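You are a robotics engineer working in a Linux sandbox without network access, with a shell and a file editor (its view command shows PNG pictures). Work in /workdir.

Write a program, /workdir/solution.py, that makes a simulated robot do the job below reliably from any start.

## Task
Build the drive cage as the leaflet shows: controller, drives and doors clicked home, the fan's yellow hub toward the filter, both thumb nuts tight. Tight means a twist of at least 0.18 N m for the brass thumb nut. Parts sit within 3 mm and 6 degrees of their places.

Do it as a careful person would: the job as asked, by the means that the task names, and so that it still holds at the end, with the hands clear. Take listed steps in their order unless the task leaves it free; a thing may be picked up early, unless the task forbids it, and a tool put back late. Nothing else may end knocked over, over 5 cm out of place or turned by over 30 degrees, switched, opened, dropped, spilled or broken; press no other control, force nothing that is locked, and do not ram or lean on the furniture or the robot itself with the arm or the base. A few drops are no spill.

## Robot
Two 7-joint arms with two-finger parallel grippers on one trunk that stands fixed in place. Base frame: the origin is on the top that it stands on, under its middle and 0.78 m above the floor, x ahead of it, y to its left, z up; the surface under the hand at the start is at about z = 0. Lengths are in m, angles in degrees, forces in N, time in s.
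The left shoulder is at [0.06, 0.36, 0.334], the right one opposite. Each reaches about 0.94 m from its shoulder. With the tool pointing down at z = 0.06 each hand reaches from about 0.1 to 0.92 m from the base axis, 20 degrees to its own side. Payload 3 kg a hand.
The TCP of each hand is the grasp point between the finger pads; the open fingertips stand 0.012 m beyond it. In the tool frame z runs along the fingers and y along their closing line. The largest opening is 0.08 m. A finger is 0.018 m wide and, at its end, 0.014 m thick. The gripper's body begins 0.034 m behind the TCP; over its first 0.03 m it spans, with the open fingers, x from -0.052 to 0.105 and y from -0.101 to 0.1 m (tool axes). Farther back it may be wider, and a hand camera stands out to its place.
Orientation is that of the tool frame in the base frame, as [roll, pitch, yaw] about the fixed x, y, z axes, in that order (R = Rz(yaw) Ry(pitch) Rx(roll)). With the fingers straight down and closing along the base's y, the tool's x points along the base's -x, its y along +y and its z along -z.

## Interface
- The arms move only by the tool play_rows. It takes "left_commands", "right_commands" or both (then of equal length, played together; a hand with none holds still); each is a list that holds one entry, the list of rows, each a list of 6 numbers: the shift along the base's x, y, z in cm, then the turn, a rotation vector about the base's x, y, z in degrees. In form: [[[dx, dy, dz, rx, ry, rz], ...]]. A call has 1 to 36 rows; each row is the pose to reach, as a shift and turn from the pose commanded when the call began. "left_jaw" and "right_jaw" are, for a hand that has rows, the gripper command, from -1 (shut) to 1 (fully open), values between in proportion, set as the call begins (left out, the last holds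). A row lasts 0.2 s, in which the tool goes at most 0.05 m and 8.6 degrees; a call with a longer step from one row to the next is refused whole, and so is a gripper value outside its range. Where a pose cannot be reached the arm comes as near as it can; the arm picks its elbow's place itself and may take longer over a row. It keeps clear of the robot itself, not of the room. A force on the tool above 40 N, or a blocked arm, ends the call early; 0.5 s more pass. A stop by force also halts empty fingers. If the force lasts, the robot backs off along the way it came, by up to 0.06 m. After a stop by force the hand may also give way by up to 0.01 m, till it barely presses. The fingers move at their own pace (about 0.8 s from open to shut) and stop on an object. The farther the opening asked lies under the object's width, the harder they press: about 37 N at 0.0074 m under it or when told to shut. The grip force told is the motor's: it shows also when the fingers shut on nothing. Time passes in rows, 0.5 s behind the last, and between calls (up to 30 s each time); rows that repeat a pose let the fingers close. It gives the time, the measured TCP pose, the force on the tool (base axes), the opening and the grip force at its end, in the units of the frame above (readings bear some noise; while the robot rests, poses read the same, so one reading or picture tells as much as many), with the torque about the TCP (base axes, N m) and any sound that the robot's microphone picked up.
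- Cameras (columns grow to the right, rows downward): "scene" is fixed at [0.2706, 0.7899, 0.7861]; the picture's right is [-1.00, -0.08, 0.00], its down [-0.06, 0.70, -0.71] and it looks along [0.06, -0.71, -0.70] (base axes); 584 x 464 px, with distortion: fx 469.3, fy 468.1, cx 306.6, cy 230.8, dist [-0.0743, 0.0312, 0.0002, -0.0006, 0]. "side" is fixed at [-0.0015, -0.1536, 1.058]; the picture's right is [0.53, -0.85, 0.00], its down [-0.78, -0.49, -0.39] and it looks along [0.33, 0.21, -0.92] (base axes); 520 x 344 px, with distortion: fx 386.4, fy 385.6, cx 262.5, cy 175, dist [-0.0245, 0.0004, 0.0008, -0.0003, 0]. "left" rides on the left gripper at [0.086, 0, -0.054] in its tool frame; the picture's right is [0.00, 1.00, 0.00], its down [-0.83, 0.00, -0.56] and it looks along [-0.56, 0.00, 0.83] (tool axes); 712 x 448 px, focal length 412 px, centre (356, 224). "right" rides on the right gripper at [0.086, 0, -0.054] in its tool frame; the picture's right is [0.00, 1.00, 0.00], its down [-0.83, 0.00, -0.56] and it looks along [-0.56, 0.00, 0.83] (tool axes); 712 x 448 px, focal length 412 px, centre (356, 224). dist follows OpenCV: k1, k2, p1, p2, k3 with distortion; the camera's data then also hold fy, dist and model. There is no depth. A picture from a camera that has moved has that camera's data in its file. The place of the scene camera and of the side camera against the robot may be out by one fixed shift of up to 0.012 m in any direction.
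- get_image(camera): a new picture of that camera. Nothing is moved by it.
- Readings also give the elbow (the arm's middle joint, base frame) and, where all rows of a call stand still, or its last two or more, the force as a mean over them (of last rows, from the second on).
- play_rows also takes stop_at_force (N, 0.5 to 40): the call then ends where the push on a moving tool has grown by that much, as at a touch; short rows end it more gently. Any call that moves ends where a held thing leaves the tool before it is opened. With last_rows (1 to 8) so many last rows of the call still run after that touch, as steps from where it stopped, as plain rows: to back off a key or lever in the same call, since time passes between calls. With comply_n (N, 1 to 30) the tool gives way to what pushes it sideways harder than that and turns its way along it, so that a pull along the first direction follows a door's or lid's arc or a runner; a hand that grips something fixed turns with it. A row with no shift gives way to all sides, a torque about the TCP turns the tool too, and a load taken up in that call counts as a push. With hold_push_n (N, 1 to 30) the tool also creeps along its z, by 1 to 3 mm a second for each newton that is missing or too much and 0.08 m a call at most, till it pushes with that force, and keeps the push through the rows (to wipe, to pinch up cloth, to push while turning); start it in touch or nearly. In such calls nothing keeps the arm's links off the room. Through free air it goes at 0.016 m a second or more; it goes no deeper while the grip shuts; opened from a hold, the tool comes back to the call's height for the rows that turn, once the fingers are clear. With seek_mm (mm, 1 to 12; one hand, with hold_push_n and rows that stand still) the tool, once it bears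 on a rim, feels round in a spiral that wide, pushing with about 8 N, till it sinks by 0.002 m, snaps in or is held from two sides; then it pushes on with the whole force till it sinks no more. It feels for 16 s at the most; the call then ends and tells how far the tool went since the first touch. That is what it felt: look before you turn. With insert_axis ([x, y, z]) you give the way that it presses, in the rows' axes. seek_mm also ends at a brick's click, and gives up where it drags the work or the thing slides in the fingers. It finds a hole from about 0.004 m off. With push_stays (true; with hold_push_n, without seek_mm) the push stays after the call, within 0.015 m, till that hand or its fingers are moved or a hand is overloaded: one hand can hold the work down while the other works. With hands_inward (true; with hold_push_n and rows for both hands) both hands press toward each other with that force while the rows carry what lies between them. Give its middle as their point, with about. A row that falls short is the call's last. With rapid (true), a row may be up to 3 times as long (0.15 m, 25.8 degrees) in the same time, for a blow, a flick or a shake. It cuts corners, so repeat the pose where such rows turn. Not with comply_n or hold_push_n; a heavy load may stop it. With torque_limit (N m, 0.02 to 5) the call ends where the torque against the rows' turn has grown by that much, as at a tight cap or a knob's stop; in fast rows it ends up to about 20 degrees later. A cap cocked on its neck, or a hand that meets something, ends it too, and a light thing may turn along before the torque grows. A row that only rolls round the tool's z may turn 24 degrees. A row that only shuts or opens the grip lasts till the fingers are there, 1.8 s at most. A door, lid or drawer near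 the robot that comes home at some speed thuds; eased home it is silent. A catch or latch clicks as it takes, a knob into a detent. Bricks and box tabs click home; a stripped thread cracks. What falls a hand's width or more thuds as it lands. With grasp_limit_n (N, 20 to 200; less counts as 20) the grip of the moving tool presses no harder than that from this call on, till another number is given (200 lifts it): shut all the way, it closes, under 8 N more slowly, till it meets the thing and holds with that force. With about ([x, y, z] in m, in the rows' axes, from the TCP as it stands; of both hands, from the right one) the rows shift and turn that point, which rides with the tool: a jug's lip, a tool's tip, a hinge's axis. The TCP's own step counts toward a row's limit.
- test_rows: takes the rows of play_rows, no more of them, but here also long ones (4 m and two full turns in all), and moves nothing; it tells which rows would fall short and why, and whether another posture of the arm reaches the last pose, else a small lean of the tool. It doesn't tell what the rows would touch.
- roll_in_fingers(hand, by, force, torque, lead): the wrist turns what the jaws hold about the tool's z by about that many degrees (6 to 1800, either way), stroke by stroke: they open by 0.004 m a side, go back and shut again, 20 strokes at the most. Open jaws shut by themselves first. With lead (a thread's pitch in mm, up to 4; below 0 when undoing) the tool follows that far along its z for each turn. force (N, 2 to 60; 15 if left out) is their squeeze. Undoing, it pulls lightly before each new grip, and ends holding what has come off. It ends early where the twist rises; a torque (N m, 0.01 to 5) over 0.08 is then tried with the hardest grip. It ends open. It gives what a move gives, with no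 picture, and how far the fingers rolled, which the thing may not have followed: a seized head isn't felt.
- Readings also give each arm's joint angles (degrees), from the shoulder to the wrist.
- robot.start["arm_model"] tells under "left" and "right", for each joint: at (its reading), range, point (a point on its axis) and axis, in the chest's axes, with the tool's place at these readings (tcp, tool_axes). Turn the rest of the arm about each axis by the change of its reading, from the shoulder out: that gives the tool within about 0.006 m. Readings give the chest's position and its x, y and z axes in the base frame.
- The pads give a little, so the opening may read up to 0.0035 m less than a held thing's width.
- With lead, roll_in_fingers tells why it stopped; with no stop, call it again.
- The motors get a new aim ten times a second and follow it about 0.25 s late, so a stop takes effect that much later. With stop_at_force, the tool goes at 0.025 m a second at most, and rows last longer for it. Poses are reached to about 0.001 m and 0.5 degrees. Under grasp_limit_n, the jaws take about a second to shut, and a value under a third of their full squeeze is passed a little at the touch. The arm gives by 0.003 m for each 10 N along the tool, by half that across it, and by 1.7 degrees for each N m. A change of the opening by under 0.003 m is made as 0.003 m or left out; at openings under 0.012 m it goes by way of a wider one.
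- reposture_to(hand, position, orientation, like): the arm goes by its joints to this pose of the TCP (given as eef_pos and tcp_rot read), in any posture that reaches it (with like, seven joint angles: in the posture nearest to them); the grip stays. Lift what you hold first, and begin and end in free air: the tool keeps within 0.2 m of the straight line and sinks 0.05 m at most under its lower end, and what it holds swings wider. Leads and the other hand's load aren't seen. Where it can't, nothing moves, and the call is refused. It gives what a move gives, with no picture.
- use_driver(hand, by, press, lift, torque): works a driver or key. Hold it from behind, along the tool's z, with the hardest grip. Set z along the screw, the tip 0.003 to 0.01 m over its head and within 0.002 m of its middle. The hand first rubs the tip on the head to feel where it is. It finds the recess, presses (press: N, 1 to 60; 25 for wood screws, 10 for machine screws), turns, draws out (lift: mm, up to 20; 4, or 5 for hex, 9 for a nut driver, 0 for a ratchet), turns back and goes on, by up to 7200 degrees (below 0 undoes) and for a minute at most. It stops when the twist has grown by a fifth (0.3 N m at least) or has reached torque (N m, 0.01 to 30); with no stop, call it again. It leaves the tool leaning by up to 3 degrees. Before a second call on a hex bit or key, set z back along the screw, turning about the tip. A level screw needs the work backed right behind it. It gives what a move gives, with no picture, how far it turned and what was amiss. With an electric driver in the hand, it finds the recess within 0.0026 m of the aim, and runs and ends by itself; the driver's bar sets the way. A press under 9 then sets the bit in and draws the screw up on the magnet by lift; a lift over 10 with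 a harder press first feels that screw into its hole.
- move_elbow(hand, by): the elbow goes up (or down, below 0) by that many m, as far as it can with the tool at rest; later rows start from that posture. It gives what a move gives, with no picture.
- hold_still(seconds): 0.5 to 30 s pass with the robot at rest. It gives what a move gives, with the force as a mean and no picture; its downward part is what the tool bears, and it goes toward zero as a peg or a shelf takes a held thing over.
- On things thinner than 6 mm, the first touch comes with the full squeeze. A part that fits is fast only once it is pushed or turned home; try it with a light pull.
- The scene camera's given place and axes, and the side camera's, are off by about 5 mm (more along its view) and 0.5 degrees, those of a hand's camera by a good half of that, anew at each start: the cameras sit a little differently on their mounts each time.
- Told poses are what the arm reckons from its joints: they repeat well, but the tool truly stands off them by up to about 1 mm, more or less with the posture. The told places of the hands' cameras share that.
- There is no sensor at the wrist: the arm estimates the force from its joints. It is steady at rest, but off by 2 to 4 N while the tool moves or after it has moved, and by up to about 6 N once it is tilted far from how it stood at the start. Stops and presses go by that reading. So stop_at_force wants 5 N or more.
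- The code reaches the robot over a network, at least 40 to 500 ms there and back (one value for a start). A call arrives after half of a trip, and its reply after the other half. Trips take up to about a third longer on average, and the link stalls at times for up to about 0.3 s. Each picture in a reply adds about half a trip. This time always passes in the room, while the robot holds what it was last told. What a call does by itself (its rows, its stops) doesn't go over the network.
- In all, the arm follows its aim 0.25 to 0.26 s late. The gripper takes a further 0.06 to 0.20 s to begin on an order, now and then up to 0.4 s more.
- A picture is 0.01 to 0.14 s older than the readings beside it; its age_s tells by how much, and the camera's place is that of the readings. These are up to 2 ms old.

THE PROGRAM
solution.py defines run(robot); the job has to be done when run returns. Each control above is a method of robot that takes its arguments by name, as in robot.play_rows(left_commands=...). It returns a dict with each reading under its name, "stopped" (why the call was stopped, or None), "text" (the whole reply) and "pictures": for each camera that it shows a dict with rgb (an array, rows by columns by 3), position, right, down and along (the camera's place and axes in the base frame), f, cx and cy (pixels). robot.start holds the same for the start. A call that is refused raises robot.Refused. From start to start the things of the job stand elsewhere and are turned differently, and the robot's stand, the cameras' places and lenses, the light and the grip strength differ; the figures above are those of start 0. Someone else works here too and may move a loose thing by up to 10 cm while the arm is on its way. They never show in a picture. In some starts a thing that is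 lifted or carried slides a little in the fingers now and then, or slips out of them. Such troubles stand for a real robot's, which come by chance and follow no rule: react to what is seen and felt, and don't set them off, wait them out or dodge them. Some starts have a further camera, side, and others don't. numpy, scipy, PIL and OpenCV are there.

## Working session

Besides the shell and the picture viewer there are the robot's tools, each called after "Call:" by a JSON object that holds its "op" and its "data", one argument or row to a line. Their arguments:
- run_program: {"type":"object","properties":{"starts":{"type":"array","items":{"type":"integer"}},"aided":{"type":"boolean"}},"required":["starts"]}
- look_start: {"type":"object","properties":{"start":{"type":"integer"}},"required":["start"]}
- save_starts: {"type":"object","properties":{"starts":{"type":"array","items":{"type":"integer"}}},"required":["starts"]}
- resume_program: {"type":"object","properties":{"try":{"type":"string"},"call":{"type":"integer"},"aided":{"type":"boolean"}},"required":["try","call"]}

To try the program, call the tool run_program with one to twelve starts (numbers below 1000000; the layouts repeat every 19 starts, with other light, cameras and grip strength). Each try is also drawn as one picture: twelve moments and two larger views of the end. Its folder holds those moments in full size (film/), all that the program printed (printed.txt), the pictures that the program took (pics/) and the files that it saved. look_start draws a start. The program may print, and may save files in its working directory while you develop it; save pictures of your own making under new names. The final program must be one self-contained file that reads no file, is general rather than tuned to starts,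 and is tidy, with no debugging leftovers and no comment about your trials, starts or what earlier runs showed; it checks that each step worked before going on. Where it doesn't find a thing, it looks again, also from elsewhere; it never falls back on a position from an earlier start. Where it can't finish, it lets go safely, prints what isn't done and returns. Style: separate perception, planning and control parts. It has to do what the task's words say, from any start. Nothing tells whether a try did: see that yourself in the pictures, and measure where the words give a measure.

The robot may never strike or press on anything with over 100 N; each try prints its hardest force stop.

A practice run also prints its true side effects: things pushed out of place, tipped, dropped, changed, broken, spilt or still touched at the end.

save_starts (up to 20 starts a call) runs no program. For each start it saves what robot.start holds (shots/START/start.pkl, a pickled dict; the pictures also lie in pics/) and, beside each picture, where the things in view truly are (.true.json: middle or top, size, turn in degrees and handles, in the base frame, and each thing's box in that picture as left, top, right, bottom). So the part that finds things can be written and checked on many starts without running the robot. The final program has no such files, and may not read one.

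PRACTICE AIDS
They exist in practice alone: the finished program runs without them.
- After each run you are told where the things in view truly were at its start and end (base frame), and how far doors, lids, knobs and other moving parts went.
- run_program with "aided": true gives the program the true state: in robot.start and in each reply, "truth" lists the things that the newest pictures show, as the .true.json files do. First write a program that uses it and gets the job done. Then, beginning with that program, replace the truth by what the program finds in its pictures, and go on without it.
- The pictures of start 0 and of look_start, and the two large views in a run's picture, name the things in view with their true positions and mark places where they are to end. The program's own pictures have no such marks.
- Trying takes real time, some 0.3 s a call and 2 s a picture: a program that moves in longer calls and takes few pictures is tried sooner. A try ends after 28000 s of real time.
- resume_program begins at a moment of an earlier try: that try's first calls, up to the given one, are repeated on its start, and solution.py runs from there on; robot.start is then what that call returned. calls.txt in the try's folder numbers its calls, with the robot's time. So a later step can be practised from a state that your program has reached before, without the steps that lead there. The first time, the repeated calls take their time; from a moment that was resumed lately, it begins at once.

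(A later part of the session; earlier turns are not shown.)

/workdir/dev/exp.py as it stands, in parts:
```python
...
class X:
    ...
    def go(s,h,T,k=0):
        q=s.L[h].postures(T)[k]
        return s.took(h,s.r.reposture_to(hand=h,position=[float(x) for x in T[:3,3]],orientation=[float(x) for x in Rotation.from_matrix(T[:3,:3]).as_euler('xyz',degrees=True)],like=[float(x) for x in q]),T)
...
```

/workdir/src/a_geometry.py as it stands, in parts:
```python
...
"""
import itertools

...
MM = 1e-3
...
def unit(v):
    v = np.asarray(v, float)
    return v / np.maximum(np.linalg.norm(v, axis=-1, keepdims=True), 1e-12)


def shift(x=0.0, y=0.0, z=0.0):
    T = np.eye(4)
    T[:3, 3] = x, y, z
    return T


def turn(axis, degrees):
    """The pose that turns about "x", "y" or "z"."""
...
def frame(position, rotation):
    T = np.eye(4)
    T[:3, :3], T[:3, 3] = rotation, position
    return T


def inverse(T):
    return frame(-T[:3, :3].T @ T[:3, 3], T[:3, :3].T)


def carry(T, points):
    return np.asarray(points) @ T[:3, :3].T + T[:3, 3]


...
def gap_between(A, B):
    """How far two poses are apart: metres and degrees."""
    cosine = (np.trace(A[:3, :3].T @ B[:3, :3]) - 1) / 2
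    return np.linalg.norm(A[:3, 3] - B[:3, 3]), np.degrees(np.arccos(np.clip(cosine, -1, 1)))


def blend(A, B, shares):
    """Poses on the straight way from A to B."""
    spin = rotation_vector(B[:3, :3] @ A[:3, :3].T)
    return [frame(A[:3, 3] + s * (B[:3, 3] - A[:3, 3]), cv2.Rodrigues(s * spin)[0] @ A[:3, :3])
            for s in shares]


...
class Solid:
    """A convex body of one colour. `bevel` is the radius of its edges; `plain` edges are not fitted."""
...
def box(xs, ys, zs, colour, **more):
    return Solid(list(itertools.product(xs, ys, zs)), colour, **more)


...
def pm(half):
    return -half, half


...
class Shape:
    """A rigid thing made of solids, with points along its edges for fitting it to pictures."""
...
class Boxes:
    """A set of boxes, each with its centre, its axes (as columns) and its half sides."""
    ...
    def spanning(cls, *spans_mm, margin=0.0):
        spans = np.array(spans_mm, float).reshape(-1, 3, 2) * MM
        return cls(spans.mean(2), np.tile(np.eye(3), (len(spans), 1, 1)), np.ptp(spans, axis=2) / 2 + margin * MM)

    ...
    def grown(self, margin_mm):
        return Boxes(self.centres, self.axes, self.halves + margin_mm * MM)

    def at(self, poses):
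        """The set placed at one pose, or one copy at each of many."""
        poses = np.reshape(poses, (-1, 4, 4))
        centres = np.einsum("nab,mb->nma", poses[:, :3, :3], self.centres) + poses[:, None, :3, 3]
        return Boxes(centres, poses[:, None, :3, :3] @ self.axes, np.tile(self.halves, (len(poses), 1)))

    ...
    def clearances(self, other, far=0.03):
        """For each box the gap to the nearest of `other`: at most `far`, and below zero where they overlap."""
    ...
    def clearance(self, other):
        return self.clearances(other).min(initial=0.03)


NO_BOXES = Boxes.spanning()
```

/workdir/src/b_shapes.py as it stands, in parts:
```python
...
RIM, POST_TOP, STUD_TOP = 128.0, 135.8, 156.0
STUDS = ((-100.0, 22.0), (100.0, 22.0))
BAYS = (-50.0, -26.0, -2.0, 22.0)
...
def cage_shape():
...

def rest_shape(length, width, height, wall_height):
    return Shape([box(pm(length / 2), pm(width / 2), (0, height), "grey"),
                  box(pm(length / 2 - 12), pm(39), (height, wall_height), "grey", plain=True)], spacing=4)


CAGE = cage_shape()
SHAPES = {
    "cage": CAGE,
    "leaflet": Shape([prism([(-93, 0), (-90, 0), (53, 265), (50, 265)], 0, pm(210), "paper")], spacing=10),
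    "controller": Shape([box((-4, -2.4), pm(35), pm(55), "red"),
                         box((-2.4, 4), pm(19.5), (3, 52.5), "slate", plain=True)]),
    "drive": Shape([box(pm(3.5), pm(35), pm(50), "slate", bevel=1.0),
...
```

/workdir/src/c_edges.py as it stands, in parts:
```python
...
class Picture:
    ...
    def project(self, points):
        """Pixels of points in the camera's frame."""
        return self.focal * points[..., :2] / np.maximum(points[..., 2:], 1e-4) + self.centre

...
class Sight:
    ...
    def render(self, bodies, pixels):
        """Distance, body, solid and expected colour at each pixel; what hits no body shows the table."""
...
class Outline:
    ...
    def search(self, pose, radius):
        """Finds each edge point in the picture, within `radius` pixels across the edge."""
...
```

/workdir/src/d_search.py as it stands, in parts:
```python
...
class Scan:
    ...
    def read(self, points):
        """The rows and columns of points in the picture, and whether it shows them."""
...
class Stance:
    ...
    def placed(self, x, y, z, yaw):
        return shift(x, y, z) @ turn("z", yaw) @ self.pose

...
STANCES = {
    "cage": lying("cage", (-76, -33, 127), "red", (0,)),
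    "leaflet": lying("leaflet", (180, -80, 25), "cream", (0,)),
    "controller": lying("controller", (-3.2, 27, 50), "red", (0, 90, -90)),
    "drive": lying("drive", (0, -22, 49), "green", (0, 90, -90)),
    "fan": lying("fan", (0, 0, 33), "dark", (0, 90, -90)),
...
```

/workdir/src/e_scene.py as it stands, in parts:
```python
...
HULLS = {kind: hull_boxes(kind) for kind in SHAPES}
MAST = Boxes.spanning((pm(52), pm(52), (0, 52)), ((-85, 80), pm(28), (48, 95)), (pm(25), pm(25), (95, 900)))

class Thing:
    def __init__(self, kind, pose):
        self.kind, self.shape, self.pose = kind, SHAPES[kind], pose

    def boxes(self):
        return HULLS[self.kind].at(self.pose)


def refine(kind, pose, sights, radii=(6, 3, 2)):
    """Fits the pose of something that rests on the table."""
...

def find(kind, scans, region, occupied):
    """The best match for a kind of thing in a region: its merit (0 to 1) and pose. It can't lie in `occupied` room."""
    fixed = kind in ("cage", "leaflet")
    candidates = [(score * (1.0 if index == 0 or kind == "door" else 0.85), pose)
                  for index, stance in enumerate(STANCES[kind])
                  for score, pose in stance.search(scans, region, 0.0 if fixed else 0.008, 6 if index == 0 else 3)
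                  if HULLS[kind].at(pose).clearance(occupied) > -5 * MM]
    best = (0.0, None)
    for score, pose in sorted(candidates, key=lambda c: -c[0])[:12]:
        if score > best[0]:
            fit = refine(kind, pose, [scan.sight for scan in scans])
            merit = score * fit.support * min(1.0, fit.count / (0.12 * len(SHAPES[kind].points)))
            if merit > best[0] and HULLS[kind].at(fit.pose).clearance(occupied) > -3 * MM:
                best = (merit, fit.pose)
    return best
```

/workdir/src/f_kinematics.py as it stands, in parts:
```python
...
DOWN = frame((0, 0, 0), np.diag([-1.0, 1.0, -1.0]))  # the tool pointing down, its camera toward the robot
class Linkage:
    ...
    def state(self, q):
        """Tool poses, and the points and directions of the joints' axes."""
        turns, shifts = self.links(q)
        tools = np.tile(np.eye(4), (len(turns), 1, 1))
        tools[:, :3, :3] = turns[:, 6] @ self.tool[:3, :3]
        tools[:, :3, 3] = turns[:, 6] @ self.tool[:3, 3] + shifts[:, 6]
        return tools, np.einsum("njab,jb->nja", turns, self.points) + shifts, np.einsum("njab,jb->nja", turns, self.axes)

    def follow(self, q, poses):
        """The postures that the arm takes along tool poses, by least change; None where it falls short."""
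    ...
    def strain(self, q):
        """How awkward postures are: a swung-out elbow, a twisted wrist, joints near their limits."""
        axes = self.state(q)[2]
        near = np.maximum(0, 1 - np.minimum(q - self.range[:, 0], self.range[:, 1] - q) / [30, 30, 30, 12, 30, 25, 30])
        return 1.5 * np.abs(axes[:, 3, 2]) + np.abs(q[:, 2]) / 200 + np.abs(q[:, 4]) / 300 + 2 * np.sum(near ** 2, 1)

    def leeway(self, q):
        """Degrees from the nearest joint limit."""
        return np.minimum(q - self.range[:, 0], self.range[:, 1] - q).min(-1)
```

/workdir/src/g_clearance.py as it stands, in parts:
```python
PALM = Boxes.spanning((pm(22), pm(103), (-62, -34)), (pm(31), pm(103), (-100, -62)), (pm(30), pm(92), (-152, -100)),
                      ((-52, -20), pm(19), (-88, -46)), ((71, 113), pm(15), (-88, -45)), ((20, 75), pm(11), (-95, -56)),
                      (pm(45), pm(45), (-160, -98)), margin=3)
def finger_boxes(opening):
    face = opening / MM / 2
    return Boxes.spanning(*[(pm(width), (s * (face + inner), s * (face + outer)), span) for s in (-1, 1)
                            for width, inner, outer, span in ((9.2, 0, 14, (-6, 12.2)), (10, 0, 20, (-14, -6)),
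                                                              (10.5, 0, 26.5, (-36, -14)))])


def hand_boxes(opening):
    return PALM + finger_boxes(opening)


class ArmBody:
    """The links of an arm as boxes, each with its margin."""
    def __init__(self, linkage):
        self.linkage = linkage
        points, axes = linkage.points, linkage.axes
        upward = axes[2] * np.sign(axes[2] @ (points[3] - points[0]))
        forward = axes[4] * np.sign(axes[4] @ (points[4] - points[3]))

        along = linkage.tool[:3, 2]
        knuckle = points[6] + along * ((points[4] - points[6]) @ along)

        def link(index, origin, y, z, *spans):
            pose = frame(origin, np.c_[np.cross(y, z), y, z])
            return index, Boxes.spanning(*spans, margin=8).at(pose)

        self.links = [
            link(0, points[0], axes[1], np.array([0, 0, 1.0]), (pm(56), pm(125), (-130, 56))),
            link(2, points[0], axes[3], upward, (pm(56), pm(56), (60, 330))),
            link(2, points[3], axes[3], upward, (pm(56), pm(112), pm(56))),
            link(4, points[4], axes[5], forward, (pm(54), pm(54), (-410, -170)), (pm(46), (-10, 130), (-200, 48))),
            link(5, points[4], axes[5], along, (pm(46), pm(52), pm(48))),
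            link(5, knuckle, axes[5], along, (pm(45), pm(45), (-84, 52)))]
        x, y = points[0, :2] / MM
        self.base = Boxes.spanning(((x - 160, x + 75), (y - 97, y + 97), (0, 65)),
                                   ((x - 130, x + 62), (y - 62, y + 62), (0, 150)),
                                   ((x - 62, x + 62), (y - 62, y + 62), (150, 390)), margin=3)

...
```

View /workdir/v/a.png

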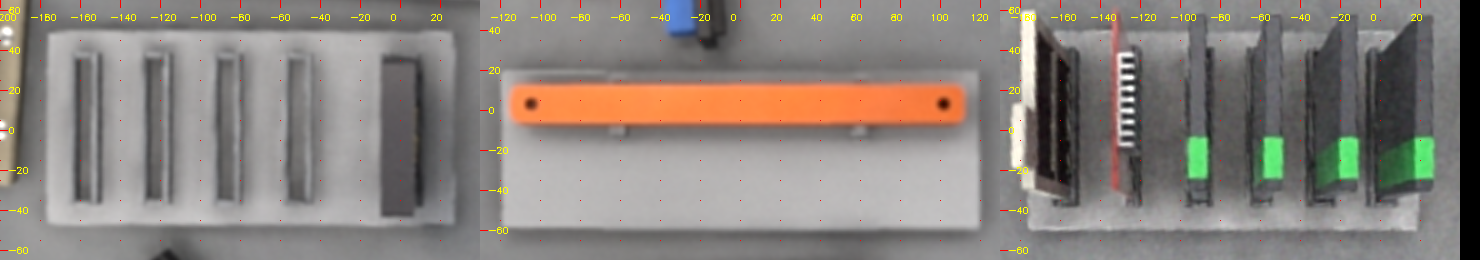

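```bash
cd /workdir && python3 - <<'E'
s=open('src/b_shapes.py').read()
a=s.index('def rest_shape'); b=s.index('CAGE = cage_shape()')
s=s[:a]+'''def rest_shape(half_length, half_width, height, *holders):
    """A plate with holders, each given by its x and y ranges."""
    return Shape([box(pm(half_length), pm(half_width), (0, 8), "grey")]
                 + [box(xs, ys, (8, height), "grey", plain=True) for xs, ys in holders], spacing=4)


'''+s[b:]
s=s.replace('''    "controller": Shape(''','''    "drive rest": rest_shape(98, 50, 28, *[((x - 7, x + 7), pm(39)) for x in (-78, -43, -12, 18, 48, 78)]),
    "fan rest": rest_shape(105, 50, 20, ((66, 88), pm(39)), *[((x - 6.5, x + 6.5), pm(39)) for x in (-79, -43, -7, 29)]),
    "bar rest": rest_shape(120, 40, 15, *[((x - 4, x + 4), (7, 33)) for x in pm(61)]),
    "controller": Shape(''')
s+='''RESTS = {"controller": ("drive rest", (42, 0)), "fan": ("fan rest", (-77, 0)), "bar": ("bar rest", (0, -20))}


class Place:
    """Where a part belongs in the cage's frame. It meets the cage at the height `mouth`, and may be let go
    up to `drop` above its place; `symmetries` are turns that leave it the same."""

    def __init__(self, kind, position, mouth, drop, clicks=False, symmetries=(np.eye(4),)):
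        self.kind, self.pose, self.clicks, self.symmetries = kind, shift(*np.array(position) * MM), clicks, symmetries
        self.entry = mouth * MM - SHAPES[kind].corners[:, 2].min() - self.pose[2, 3]
        self.drop = drop * MM


def leaflet_places():
    """All places in the leaflet's order."""
    return ([Place("controller", (-72.8, 0, 75), RIM, 80, clicks=True)]
            + [Place("drive", (x, 0, 70), RIM, 80, clicks=True) for x in BAYS]
            + [Place("fan", (52, 0, 97), RIM, 40), Place("filter", (80, 0, 84), RIM, 80)]
            + [Place("door", (x, 0, 136.7), RIM, 0, clicks=True) for x in BAYS]
            + [Place("bar", (0, STUDS[0][1], POST_TOP + 4), STUD_TOP, 9, symmetries=(np.eye(4), turn("z", 180)))]
            + [Place("nut", (x, y, POST_TOP + 14.5), STUD_TOP, 0, symmetries=[turn("z", a) for a in range(0, 360, 30)])
               for x, y in STUDS])
'''
open('src/b_shapes.py','w').write(s)

s=open('src/g_clearance.py').read()
s=s.replace('''                            for width, inner, outer, span in ((9.2, 0, 14, (-6, 12.2)), (10, 0, 20, (-14, -6)),
                                                              (10.5, 0, 26.5, (-36, -14)))])''','''                            for width, inner, outer, span in ((9.2, 0, 14, (-6.5, 12.2)), (10, 2, 17, (-11, -6.5)),
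                                                              (10.5, 2, 21.5, (-17, -11)), (10.5, 2, 26, (-36, -17)))])''')
s=s.replace('(pm(56), pm(56), (60, 330))','(pm(56), pm(56), (135, 330))')
s=s.replace('''def hand_boxes(opening):
    return PALM + finger_boxes(opening)''','''def hand_boxes(opening):
    return PALM + finger_boxes(opening)


PALM_SHAPE = Shape([Solid(corners / MM, "finger", plain=True) for corners in PALM.grown(-2).corners()])''')
open('src/g_clearance.py','w').write(s)

s=open('src/e_scene.py').read()
a=s.index('def find(kind')
s=s[:a]+'''def find(kind, scans, region, occupied, count=1):
    """The best matches for a kind of thing in a region, each as (merit, pose). None lies in `occupied` room."""
    base, sights = 0.0 if kind in ("cage", "leaflet") else 0.008, [scan.sight for scan in scans]
    candidates = []
    for index, stance in enumerate(STANCES[kind]):
        usual = index == 0 or kind == "door"
        candidates += [(score * (1.0 if usual else 0.85), pose)
                       for score, pose in stance.search(scans, region, base, count + (3 if usual else 1))
                       if HULLS[kind].at(pose).clearance(occupied) > -5 * MM]
    fitted, found = [], []
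    for score, pose in sorted(candidates, key=lambda c: -c[0])[:6 + 6 * count]:
        fit = refine(kind, pose, sights)
        fitted.append((score * fit.support * min(1.0, fit.count / (0.12 * len(SHAPES[kind].points))), fit.pose))
    for merit, pose in sorted(fitted, key=lambda c: -c[0]):
        if len(found) < count and merit > LEAST_MERIT and HULLS[kind].at(pose).clearance(occupied) > -3 * MM:
            found.append((merit, pose))
            occupied = occupied + HULLS[kind].grown(6 if kind == "drive" else 0).at(pose)
    return found


def turned_round(thing):
    """The pose in which a plate has the same outline but faces the other way."""
    return thing.pose @ shift(x=2 * thing.shape.solids[0].centre[0]) @ turn("z", 180)


def colour_evidence(shape, pose, rival, sights):
    """How many pixels speak for a pose by their hue, and how many for its rival."""
    def chroma(rgb):
        level = rgb.mean(1, keepdims=True)
        return (rgb - level) / (level + 8)

    votes = []
    for sight in sights:
        picture = sight.picture
        corners = picture.project(carry(inverse(sight.camera) @ pose, shape.corners))
        low, high = (np.clip(c, 0, picture.size).astype(int) for c in (corners.min(0), corners.max(0)))
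        pixels = np.stack(np.meshgrid(np.arange(low[0], high[0], 2), np.arange(low[1], high[1], 2)), -1).reshape(-1, 2)
        (_, body, _, ours), (_, rival_body, _, theirs) = (sight.render([(shape, p)] + sight.others, pixels)
                                                          for p in (pose, rival))
        ours, theirs, seen = chroma(ours), chroma(theirs), chroma(picture.rgb[pixels[:, 1], pixels[:, 0]])
        telling = (body == 0) & (rival_body == 0) & (np.linalg.norm(ours - theirs, axis=1) > 0.4)
        votes += list(np.sum((seen - 0.4 * (ours + theirs)) * (ours - theirs), 1)[telling] > 0)
    return sum(votes), len(votes) - sum(votes)


class Scene:
    """The things on the table, as far as they have been seen."""

    def __init__(self):
        self.things = []
        self.extent = ((-0.05, 0.85), (-0.72, 0.75))
        self.surveyed = False

    def of_kind(self, kind):
        return [thing for thing in self.things if thing.kind == kind]

    @property
    def cage(self):
        return self.of_kind("cage")[0]

    def solid_room(self, without=()):
        """The room that no other part can be in."""
        return sum((t.boxes() for t in self.things if t not in without and not t.kind.endswith("rest")), MAST.grown(-10))

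    def boxes(self, without=()):
        """All that an arm must keep clear of. What lies beyond the table's edges is unknown, and so is the
        table itself before it has been surveyed."""
        (_, far), (right, left) = np.array(self.extent) / MM
        right = min(right - 100, -560) if self.surveyed else -560
        room = Boxes.spanning((pm(2000), pm(2000), (-200, 0 if self.surveyed else 170)),
                              (pm(2000), (right - 500, right), pm(2000)), (pm(2000), (left + 150, 2000), (0, 200)),
                              ((far + 60, 2000), pm(2000), (0, 500)))
        if not self.of_kind("leaflet"):
            room = room + Boxes.spanning(((520, 1000), pm(2000), (0, 270)))
        return sum((thing.boxes() for thing in self.things if thing not in without), room + MAST)
'''
s=s.replace('''class Thing:
    def __init__(self, kind, pose):
        self.kind, self.shape, self.pose = kind, SHAPES[kind], pose
''','''LEAST_MERIT = 0.2


class Thing:
    """Something on the table. `place` is set once it sits in the cage."""

    def __init__(self, kind, pose, merit=1.0):
        self.kind, self.shape, self.pose, self.merit, self.place = kind, SHAPES[kind], pose, merit, None
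''')
open('src/e_scene.py','w').write(s)
E
cat > src/h_grasps.py <<'E'


# --- Grasps.

class Grasp:
    """How the tool holds a part: its pose in the part's frame, the width between the pads, and the opening
    that the fingers come with. Of the grasps in one family only the best that fits is tried."""

    def __init__(self, hold, width, opening, cost=0.0, family=None):
        self.hold, self.width, self.opening, self.cost, self.family = hold, width, opening, cost, family


PAD = np.array(list(itertools.product(np.linspace(-8, 8, 7), [0], np.linspace(-6, 8.5, 9)))) * MM


def pinches(kind, across, faces, patch, points, leans, spares=(12, 8), cost=0.0):
    """Grasps that close along the part's "x" or "y" on two faces. `patch` is their extent in the other two
    axes, where the TCP lies at one of `points`; all in mm. The tool leans about the closing line."""
    other = 1 if across == "x" else 0
    width, grasps = np.ptp(faces) * MM, []
    for (u, v), lean, flip in itertools.product(points, leans, (0, 180)):
        position = np.insert([u, v], 1 - other, np.mean(faces)) * MM
        hold = shift(*position) @ turn(across, lean) @ turn("z", 90 * other) @ DOWN @ turn("z", flip)
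        pad = carry(hold, PAD)[:, [other, 2]] / MM
        touching = np.all((pad >= np.min(patch, 1)) & (pad <= np.max(patch, 1)), 1).mean()
        if touching >= 0.14:
            grasps += [Grasp(hold, width, min(0.08, width + spare * MM),
                             cost + (1 - touching) + abs(u - points[0][0]) / 100 + 0.15 * rank,
                             (across, faces, lean, flip, round(u / 20))) for rank, spare in enumerate(spares)]
    return [g for g, room in zip(grasps, hand_room(grasps, np.eye(4), HULLS[kind])) if room > 0.8 * MM]


def hand_room(grasps, pose, room):
    """For each grasp of a part at `pose`, the gap between the open hand and the room."""
    gaps, openings = np.zeros(len(grasps)), np.array([g.opening for g in grasps])
    for opening in np.unique(openings):
        same = np.flatnonzero(openings == opening)
        tools = pose @ np.array([grasps[i].hold for i in same])
        gaps[same] = hand_boxes(opening).at(tools).clearances(room, far=0.004).reshape(len(same), -1).min(1)
    return gaps


def grid(us, vs):
    return list(itertools.product(us, vs))


@functools.cache
def grasps_of(kind):
    """Plates are taken by their faces, or by their edges where they lie flat; doors by the ends of their grip."""
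    upright, steep = (0, 12, -12, 24, -24), (0, 66, -66, 75, -75)
    if kind == "controller":
        return (pinches(kind, "x", (-4, 4), (pm(19.5), (3, 52.5)), grid((0, 7, -7), (46, 49, 52)), upright, (10, 8))
                + pinches(kind, "y", pm(35), ((-8, 4), pm(55)), grid(range(-10, 9), (46,)), steep, (10,), 0.6))
    if kind == "drive":
        return (pinches(kind, "x", pm(3.5), (pm(35), pm(50)), grid((0, 12, -12, 24, -24), (43, 47)), upright)
                + pinches(kind, "y", pm(35), (pm(3.5), pm(50)), grid(range(-12, 13), (43,)), steep, (10,), 0.6))
    if kind == "fan":
        return (pinches(kind, "x", pm(7.5), (pm(35), pm(35)), grid((0, 12, -12), (30,)), upright)
                + pinches(kind, "y", pm(35), (pm(7.5), pm(35)), grid(range(-10, 11, 2), (29,)), steep, (10,), 0.6))
    if kind == "filter":
        return (pinches(kind, "x", pm(2.5), ((-29, -5), (40, 64.5)), grid((-17,), (58, 61)), upright)
                + pinches(kind, "y", pm(34), (pm(3.5), (-64, 46)), grid(range(-12, 13), (38,)), steep, (12,), 0.6))
    if kind == "door":
        return pinches(kind, "y", (-34.3, -2.3), (pm(4), (-0.9, 14.4)), grid([0, *range(-12, 13)], range(7, 19)),
                       (0, 15, -15, 70, -70, 80, -80, 100, -100, 115, -115), (10, 6))
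    if kind == "bar":
        return pinches(kind, "y", pm(9), (pm(110), pm(4)), grid((0, 38, -38, 44, -44), (4, 9.5)), (0,), (10, 7))
    return [Grasp(turn("z", yaw) @ g.hold, g.width, g.opening, g.cost, yaw) for yaw in range(0, 360, 30)
            for g in pinches(kind, "y", pm(12.8), (pm(9), (-2.5, 6.5)), [(0, 7.5), (0, 10)], (0,))[::2]]
E
cat > src/i_planner.py <<'E'


# --- Ways for the arms.

CRUISE = 0.19  # nothing but the leaflet is higher than this
ROUTE_MARGIN, LINK_MARGIN, HAND_MARGIN = 0.015, 0.006, 0.0008


def trace(start, *goals, step=0.012, turn_step=6.0):
    """Poses in even steps along straight lines through the goals."""
    poses = []
    for goal in goals:
        distance, angle = gap_between(start, goal)
        count = int(max(1, np.ceil(distance / step), np.ceil(angle / turn_step)))
        poses += blend(start, goal, np.arange(1, count + 1) / count)
        start = goal
    return poses


def raised(pose, gear, height=CRUISE):
    """The pose straight above, at which all of the gear is at least at that height."""
    return shift(z=max(0.0, height - gear.at(pose).corners()[..., 2].min())) @ pose


def lean_of(tool):
    return np.degrees(np.arccos(np.clip(-tool[2, 2], -1, 1)))


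class Way:
    """A stretch of tool poses. The arm comes to the first one through free air with `gear` (its hand and load),
    and goes on in straight lines; `checks` are pairs of boxes (hand, room) that must stay apart there."""

    def __init__(self, arm, poses, gear, checks=()):
        self.arm, self.poses, self.gear, self.checks = arm, poses, gear, checks
        self.postures, self.cost = None, np.inf


class Planner:
    def __init__(self, scene, arms):
        self.scene, self.arms = scene, arms

    def room(self, without=()):
        return sum((arm.body.base for arm in self.arms), self.scene.boxes(without))

    def partner(self, arm):
        return next(other for other in self.arms if other is not arm)

    @staticmethod
    def sweep(arm, postures, gear):
        return arm.body.boxes(postures, slice(1, None)) + gear.at(arm.linkage.state(postures)[0])

    def follows(self, way, posture, room):
        """The postures along a way from a first one, if the arm can follow it and its links stay clear."""
        postures = way.arm.linkage.follow(posture, trace(way.poses[0], *way.poses, step=0.04, turn_step=10))
        if postures is None or way.arm.linkage.leeway(postures).min() < 4:
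            return None
        return postures if way.arm.body.boxes(postures, slice(1, None)).clearance(room) > LINK_MARGIN else None

    def solve(self, way, room):
        """Chooses the postures for a way. Returns it, or None where there are none."""
        arm = way.arm
        if (way.gear.at(way.poses[0]).clearance(room) < ROUTE_MARGIN + 0.003
                or any(hand.clearance(around) < HAND_MARGIN for hand, around in way.checks)):
            return None
        starts = arm.linkage.postures(way.poses[0])
        if not len(starts):
            return None
        efforts = arm.linkage.strain(starts) + np.abs(starts - arm.q).max(1) / 300
        tried = []
        for index in np.argsort(efforts):
            if len(tried) == 10 or efforts[index] > way.cost:
                break
            if all(np.abs(starts[index] - q).max() > 12 for q in tried):
                tried.append(starts[index])
                if self.sweep(arm, starts[index], way.gear).clearance(room) > ROUTE_MARGIN + 0.003:
                    postures = self.follows(way, starts[index], room)
                    if postures is not None:
                        cost = arm.linkage.strain(postures).max() + np.abs(starts[index] - arm.q).max() / 300
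                        if cost < way.cost:
                            way.postures, way.cost = postures, cost
        return way if way.postures is not None else None

    # Routes through free air: straight lines in the joints.

    def swing(self, arm, a, b):
        return a + np.linspace(0, 1, 2 + int(np.abs(b - a).max() / 4))[:, None] * (b - a)

    def passable(self, arm, a, b, gear, room, margin):
        postures = self.swing(arm, a, b)
        points = arm.linkage.state(postures)[0][:, :3, 3]
        line = unit(points[-1] - points[0])
        along = np.clip((points - points[0]) @ line, 0, np.linalg.norm(points[-1] - points[0]))
        return (np.linalg.norm(points - points[0] - np.outer(along, line), axis=1).max() < 0.17
                and points[:, 2].min() > points[[0, -1], 2].min() - 0.035
                and self.sweep(arm, postures, gear).clearance(room) > margin)

    def route(self, arm, goal, gear, room, banned=()):
        """The postures by which the arm gets to a goal posture, or None."""
        margin = min(ROUTE_MARGIN, self.sweep(arm, np.array([arm.q, goal]), gear).clearance(room) - 0.002)
        if margin < 0:
            return None
        stops = [arm.q, goal]
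        if not banned and self.passable(arm, arm.q, goal, gear, room, margin):
            return [goal]
        for share, height in itertools.product((0, 0.33, 0.5, 0.67, 1), (0.33, 0.45)):
            between = arm.q + share * (goal - arm.q)
            tool = arm.linkage.state(between)[0][0]
            ends = arm.linkage.state(np.array([arm.q, goal]))[0][:, :3, 3]
            for position in (tool[:3, 3], ends[0] + share * (ends[1] - ends[0]), arm.home[:3, 3]):
                options = arm.linkage.postures(frame([*position[:2], max(height, position[2])], tool[:3, :3]))
                if len(options):
                    stop = options[np.linalg.norm(options - between, axis=1).argmin()]
                    if all(np.abs(stop - q).max() > 10 for q in stops):
                        stops.append(stop)
        queue, reached = [(0.0, [0])], set()
        while queue:
            cost, path = heapq.heappop(queue)
            if path[-1] in reached:
                continue
            if len(path) > 1:
                a, b = stops[path[-2]], stops[path[-1]]
                if (len(path) == 2 and any(np.abs(b - q).max() < 1 for q in banned)
                        or not self.passable(arm, a, b, gear, room, margin)):
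                    continue
            if path[-1] == 1:
                return [stops[i] for i in path[1:]]
            reached.add(path[-1])
            for index in set(range(len(stops))) - reached:
                heapq.heappush(queue, (cost + 30 + np.abs(stops[index] - stops[path[-1]]).max(), path + [index]))
        return None

    # Ways to look, to stand aside, to pick and to place.

    def viewing(self, arm, target, views, avoid=NO_BOXES, without=()):
        """A way to the first of the views (distance, heading, pitch from straight down) that can be taken."""
        room = self.room()
        blinds = self.scene.solid_room(without) + avoid.grown(-12)
        for distance, yaw, pitch in views:
            optic = np.degrees(np.arccos(arm.mount[2, 2]))
            tool = turn("z", yaw) @ turn("y", optic - pitch) @ DOWN
            camera = tool @ arm.mount
            tool[:3, 3] = target - distance * camera[:3, 2] - camera[:3, 3]
            ray = Boxes.spanning((pm(1), pm(1), (20, distance / MM - 60))).at(tool @ arm.mount)
            if ray.clearance(blinds) > 0:
                way = self.solve(Way(arm, [tool], arm.gear()), room + avoid)
                if way and way.cost < 2.5:
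                    return way
        return None

    def parking(self, arm, avoid):
        """A way to a pose that leaves the room `avoid` free."""
        side, room = np.sign(arm.linkage.shoulder[1]), self.room() + avoid
        for x, y, z, yaw in ((0.4, 0.42, 0.42, 0), (0.3, 0.42, 0.55, 0), (0.45, 0.44, 0.62, 0), (0.35, 0.55, 0.5, 30),
                             (0.2, 0.4, 0.7, 0), (0.5, 0.3, 0.75, 0)):
            way = self.solve(Way(arm, [shift(x, side * y, z) @ turn("z", side * yaw) @ DOWN], arm.gear()), room)
            if way:
                return way
        return None

    def picking(self, arm, thing, grasp):
        """The way to a grasp from where the hand's camera sees it, and up again."""
        tool, hand = thing.pose @ grasp.hold, hand_boxes(grasp.opening)
        room, others = self.room(), self.room([thing])
        top = raised(tool, HULLS[thing.kind].at(inverse(grasp.hold)) + hand)
        for back in (max(0.11, 0.2 - tool[2, 3]), 0.11):
            entry = tool @ shift(z=-back)
            checks = [(hand.at(trace(entry, tool)), room), (hand.at(trace(tool, top)), others)]
            way = self.solve(Way(arm, [entry, tool, top], hand, checks), room)
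            if way:
                return way
        return None

    def placing(self, arm, kind, grasp, place):
        """The way that brings a held part over its place and as far down as the hand can go."""
        room, hand = self.room([arm.load]), hand_boxes(min(0.08, grasp.width + RELEASE))
        gear, best = hand + HULLS[kind].at(inverse(grasp.hold)), None
        for symmetry in place.symmetries:
            seated = self.scene.cage.pose @ place.pose @ symmetry @ grasp.hold
            rises = np.arange(place.drop, -1e-6, -MM)
            free = hand.at([shift(z=z) @ seated for z in rises]).clearances(room).reshape(len(rises), -1).min(1)
            count = np.cumprod(free > 1.5 * HAND_MARGIN).sum()
            if count:
                lowest, hover = shift(z=rises[count - 1]) @ seated, shift(z=place.entry + HOVER) @ seated
                entry = raised(hover, gear)
                way = self.solve(Way(arm, [entry, hover, lowest], gear, [(hand.at(trace(entry, hover)), room)]), room)
                if way and (best is None or way.cost < best.cost):
                    way.symmetry, best = symmetry, way
        return best

    def grasp_options(self, thing, arms, allowed=None):
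        """Pairs of an arm and a grasp that leaves the hand clear of everything, the likeliest first."""
        grasps = [g for g in grasps_of(thing.kind) if lean_of(thing.pose @ g.hold) < 48 and (not allowed or allowed(g))]
        best = {}
        for grasp, gap in zip(grasps, hand_room(grasps, thing.pose, self.room([thing]))):
            cost = grasp.cost + lean_of(thing.pose @ grasp.hold) / 100 + max(0.0, 0.002 - gap) * 100
            if gap > 1.3 * HAND_MARGIN and cost < best.get(grasp.family, (np.inf,))[0]:
                best[grasp.family] = cost, grasp
        options = [(cost + max(0.0, -thing.pose[1, 3] * np.sign(arm.linkage.shoulder[1])) * 3, arm, grasp)
                   for cost, grasp in best.values() for arm in arms]
        return sorted(options, key=lambda option: option[0])

    def fetching(self, thing, place, arms, last=None):
        """The best arm, grasp and way to pick a part so that it can go straight into its place."""
        best = (np.inf, None)
        for cost, arm, grasp in self.grasp_options(thing, arms):
            cost += 0.0 if arm is last else 0.3
            if cost + 0.5 < best[0]:
                placing = self.placing(arm, thing.kind, grasp, place)
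                way = placing and self.picking(arm, thing, grasp)
                if way and cost + way.cost + placing.cost < best[0]:
                    best = cost + way.cost + placing.cost, (grasp, way)
        return best[1]

    def free_spots(self, thing):
        """Points on the table with room around them, those near the thing first."""
        (near, far), (right, left) = self.scene.extent
        points = np.array(grid(np.arange(max(near, 0.15), far - 0.08, 0.03), np.arange(right + 0.08, left - 0.08, 0.03)))
        probes = Boxes.spanning((pm(1), pm(1), (2, 100))).at([shift(x, y) for x, y in points])
        things = sum((t.boxes() for t in self.scene.things if t is not thing), MAST)
        gaps = probes.clearances(sum((arm.body.base for arm in self.arms), things), far=0.12)
        costs = np.linalg.norm(points - thing.pose[:2, 3], axis=1) - 3 * gaps
        spots = []
        for index in np.argsort(costs):
            if gaps[index] > thing.shape.radius + 0.015 and all(np.linalg.norm(points[index] - s) > 0.07 for s in spots):
                spots.append(points[index])
        return spots

    def setting_down(self, arm, thing, grasp, stances, place=None):
        """A pose on the table in one of the stances, and the way to set the part down there. With a place,
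        the part can be fetched from there into that place."""
        room, hand = self.room([thing]), hand_boxes(min(0.08, grasp.width + RELEASE))
        gear, now = hand + HULLS[thing.kind].at(inverse(grasp.hold)), thing.pose @ grasp.hold
        stances = [s for s in stances if hand.at(s.pose @ grasp.hold).corners()[..., 2].min() > -MM]
        for spot, stance in itertools.product(self.free_spots(thing)[:12], stances):
            poses = [stance.placed(*spot, 0, yaw) for yaw in range(0, 360, 30)]
            best = None
            for pose in sorted(poses, key=lambda p: gap_between(p @ grasp.hold, now)[1]):
                tool = shift(z=max(0.8 * MM, 1.5 * MM - hand.at(pose @ grasp.hold).corners()[..., 2].min())) @ pose @ grasp.hold
                entry, away = raised(tool, gear, 0.1), tool @ shift(z=-0.11)
                checks = [(hand.at(trace(entry, tool, away)), room)]
                way = self.solve(Way(arm, [entry, tool, away], gear, checks), room)
                if way and way.cost < 1.5 and (best is None or way.cost < best[1].cost - 0.3):
                    if place is None or self.could_fetch(thing, pose, place, arm):
                        best = pose, way
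            if best:
                return best
        return None

    def could_fetch(self, thing, pose, place, arm):
        now, thing.pose = thing.pose, pose
        try:
            return self.fetching(thing, place, [arm]) is not None
        finally:
            thing.pose = now
E
sed -i 's/^import itertools$/import functools\nimport heapq\nimport itertools/' src/a_geometry.py
sed -i 's/^ROUTE_MARGIN, LINK_MARGIN/HOVER, RELEASE = 0.008, 0.007  # a part is lined up this far over its mouth; the fingers let go by so much\nROUTE_MARGIN, LINK_MARGIN/' src/i_planner.py
python3 - <<'E'
exec(open('/workdir/dev/lib.py').read())
import time
for k in ('controller','drive','fan','filter','door','bar','nut'):
    t=time.time(); g=grasps_of(k); print(k,len(g),len({x.family for x in g}),'%.1fs'%(time.time()-t))
E
```

```text
controller 370 20 0.0s
drive 390 44 0.0s
fan 170 40 0.0s
filter 230 24 0.0s
door 3584 22 0.7s
bar 40 6 0.0s
nut 48 12 0.0s
```

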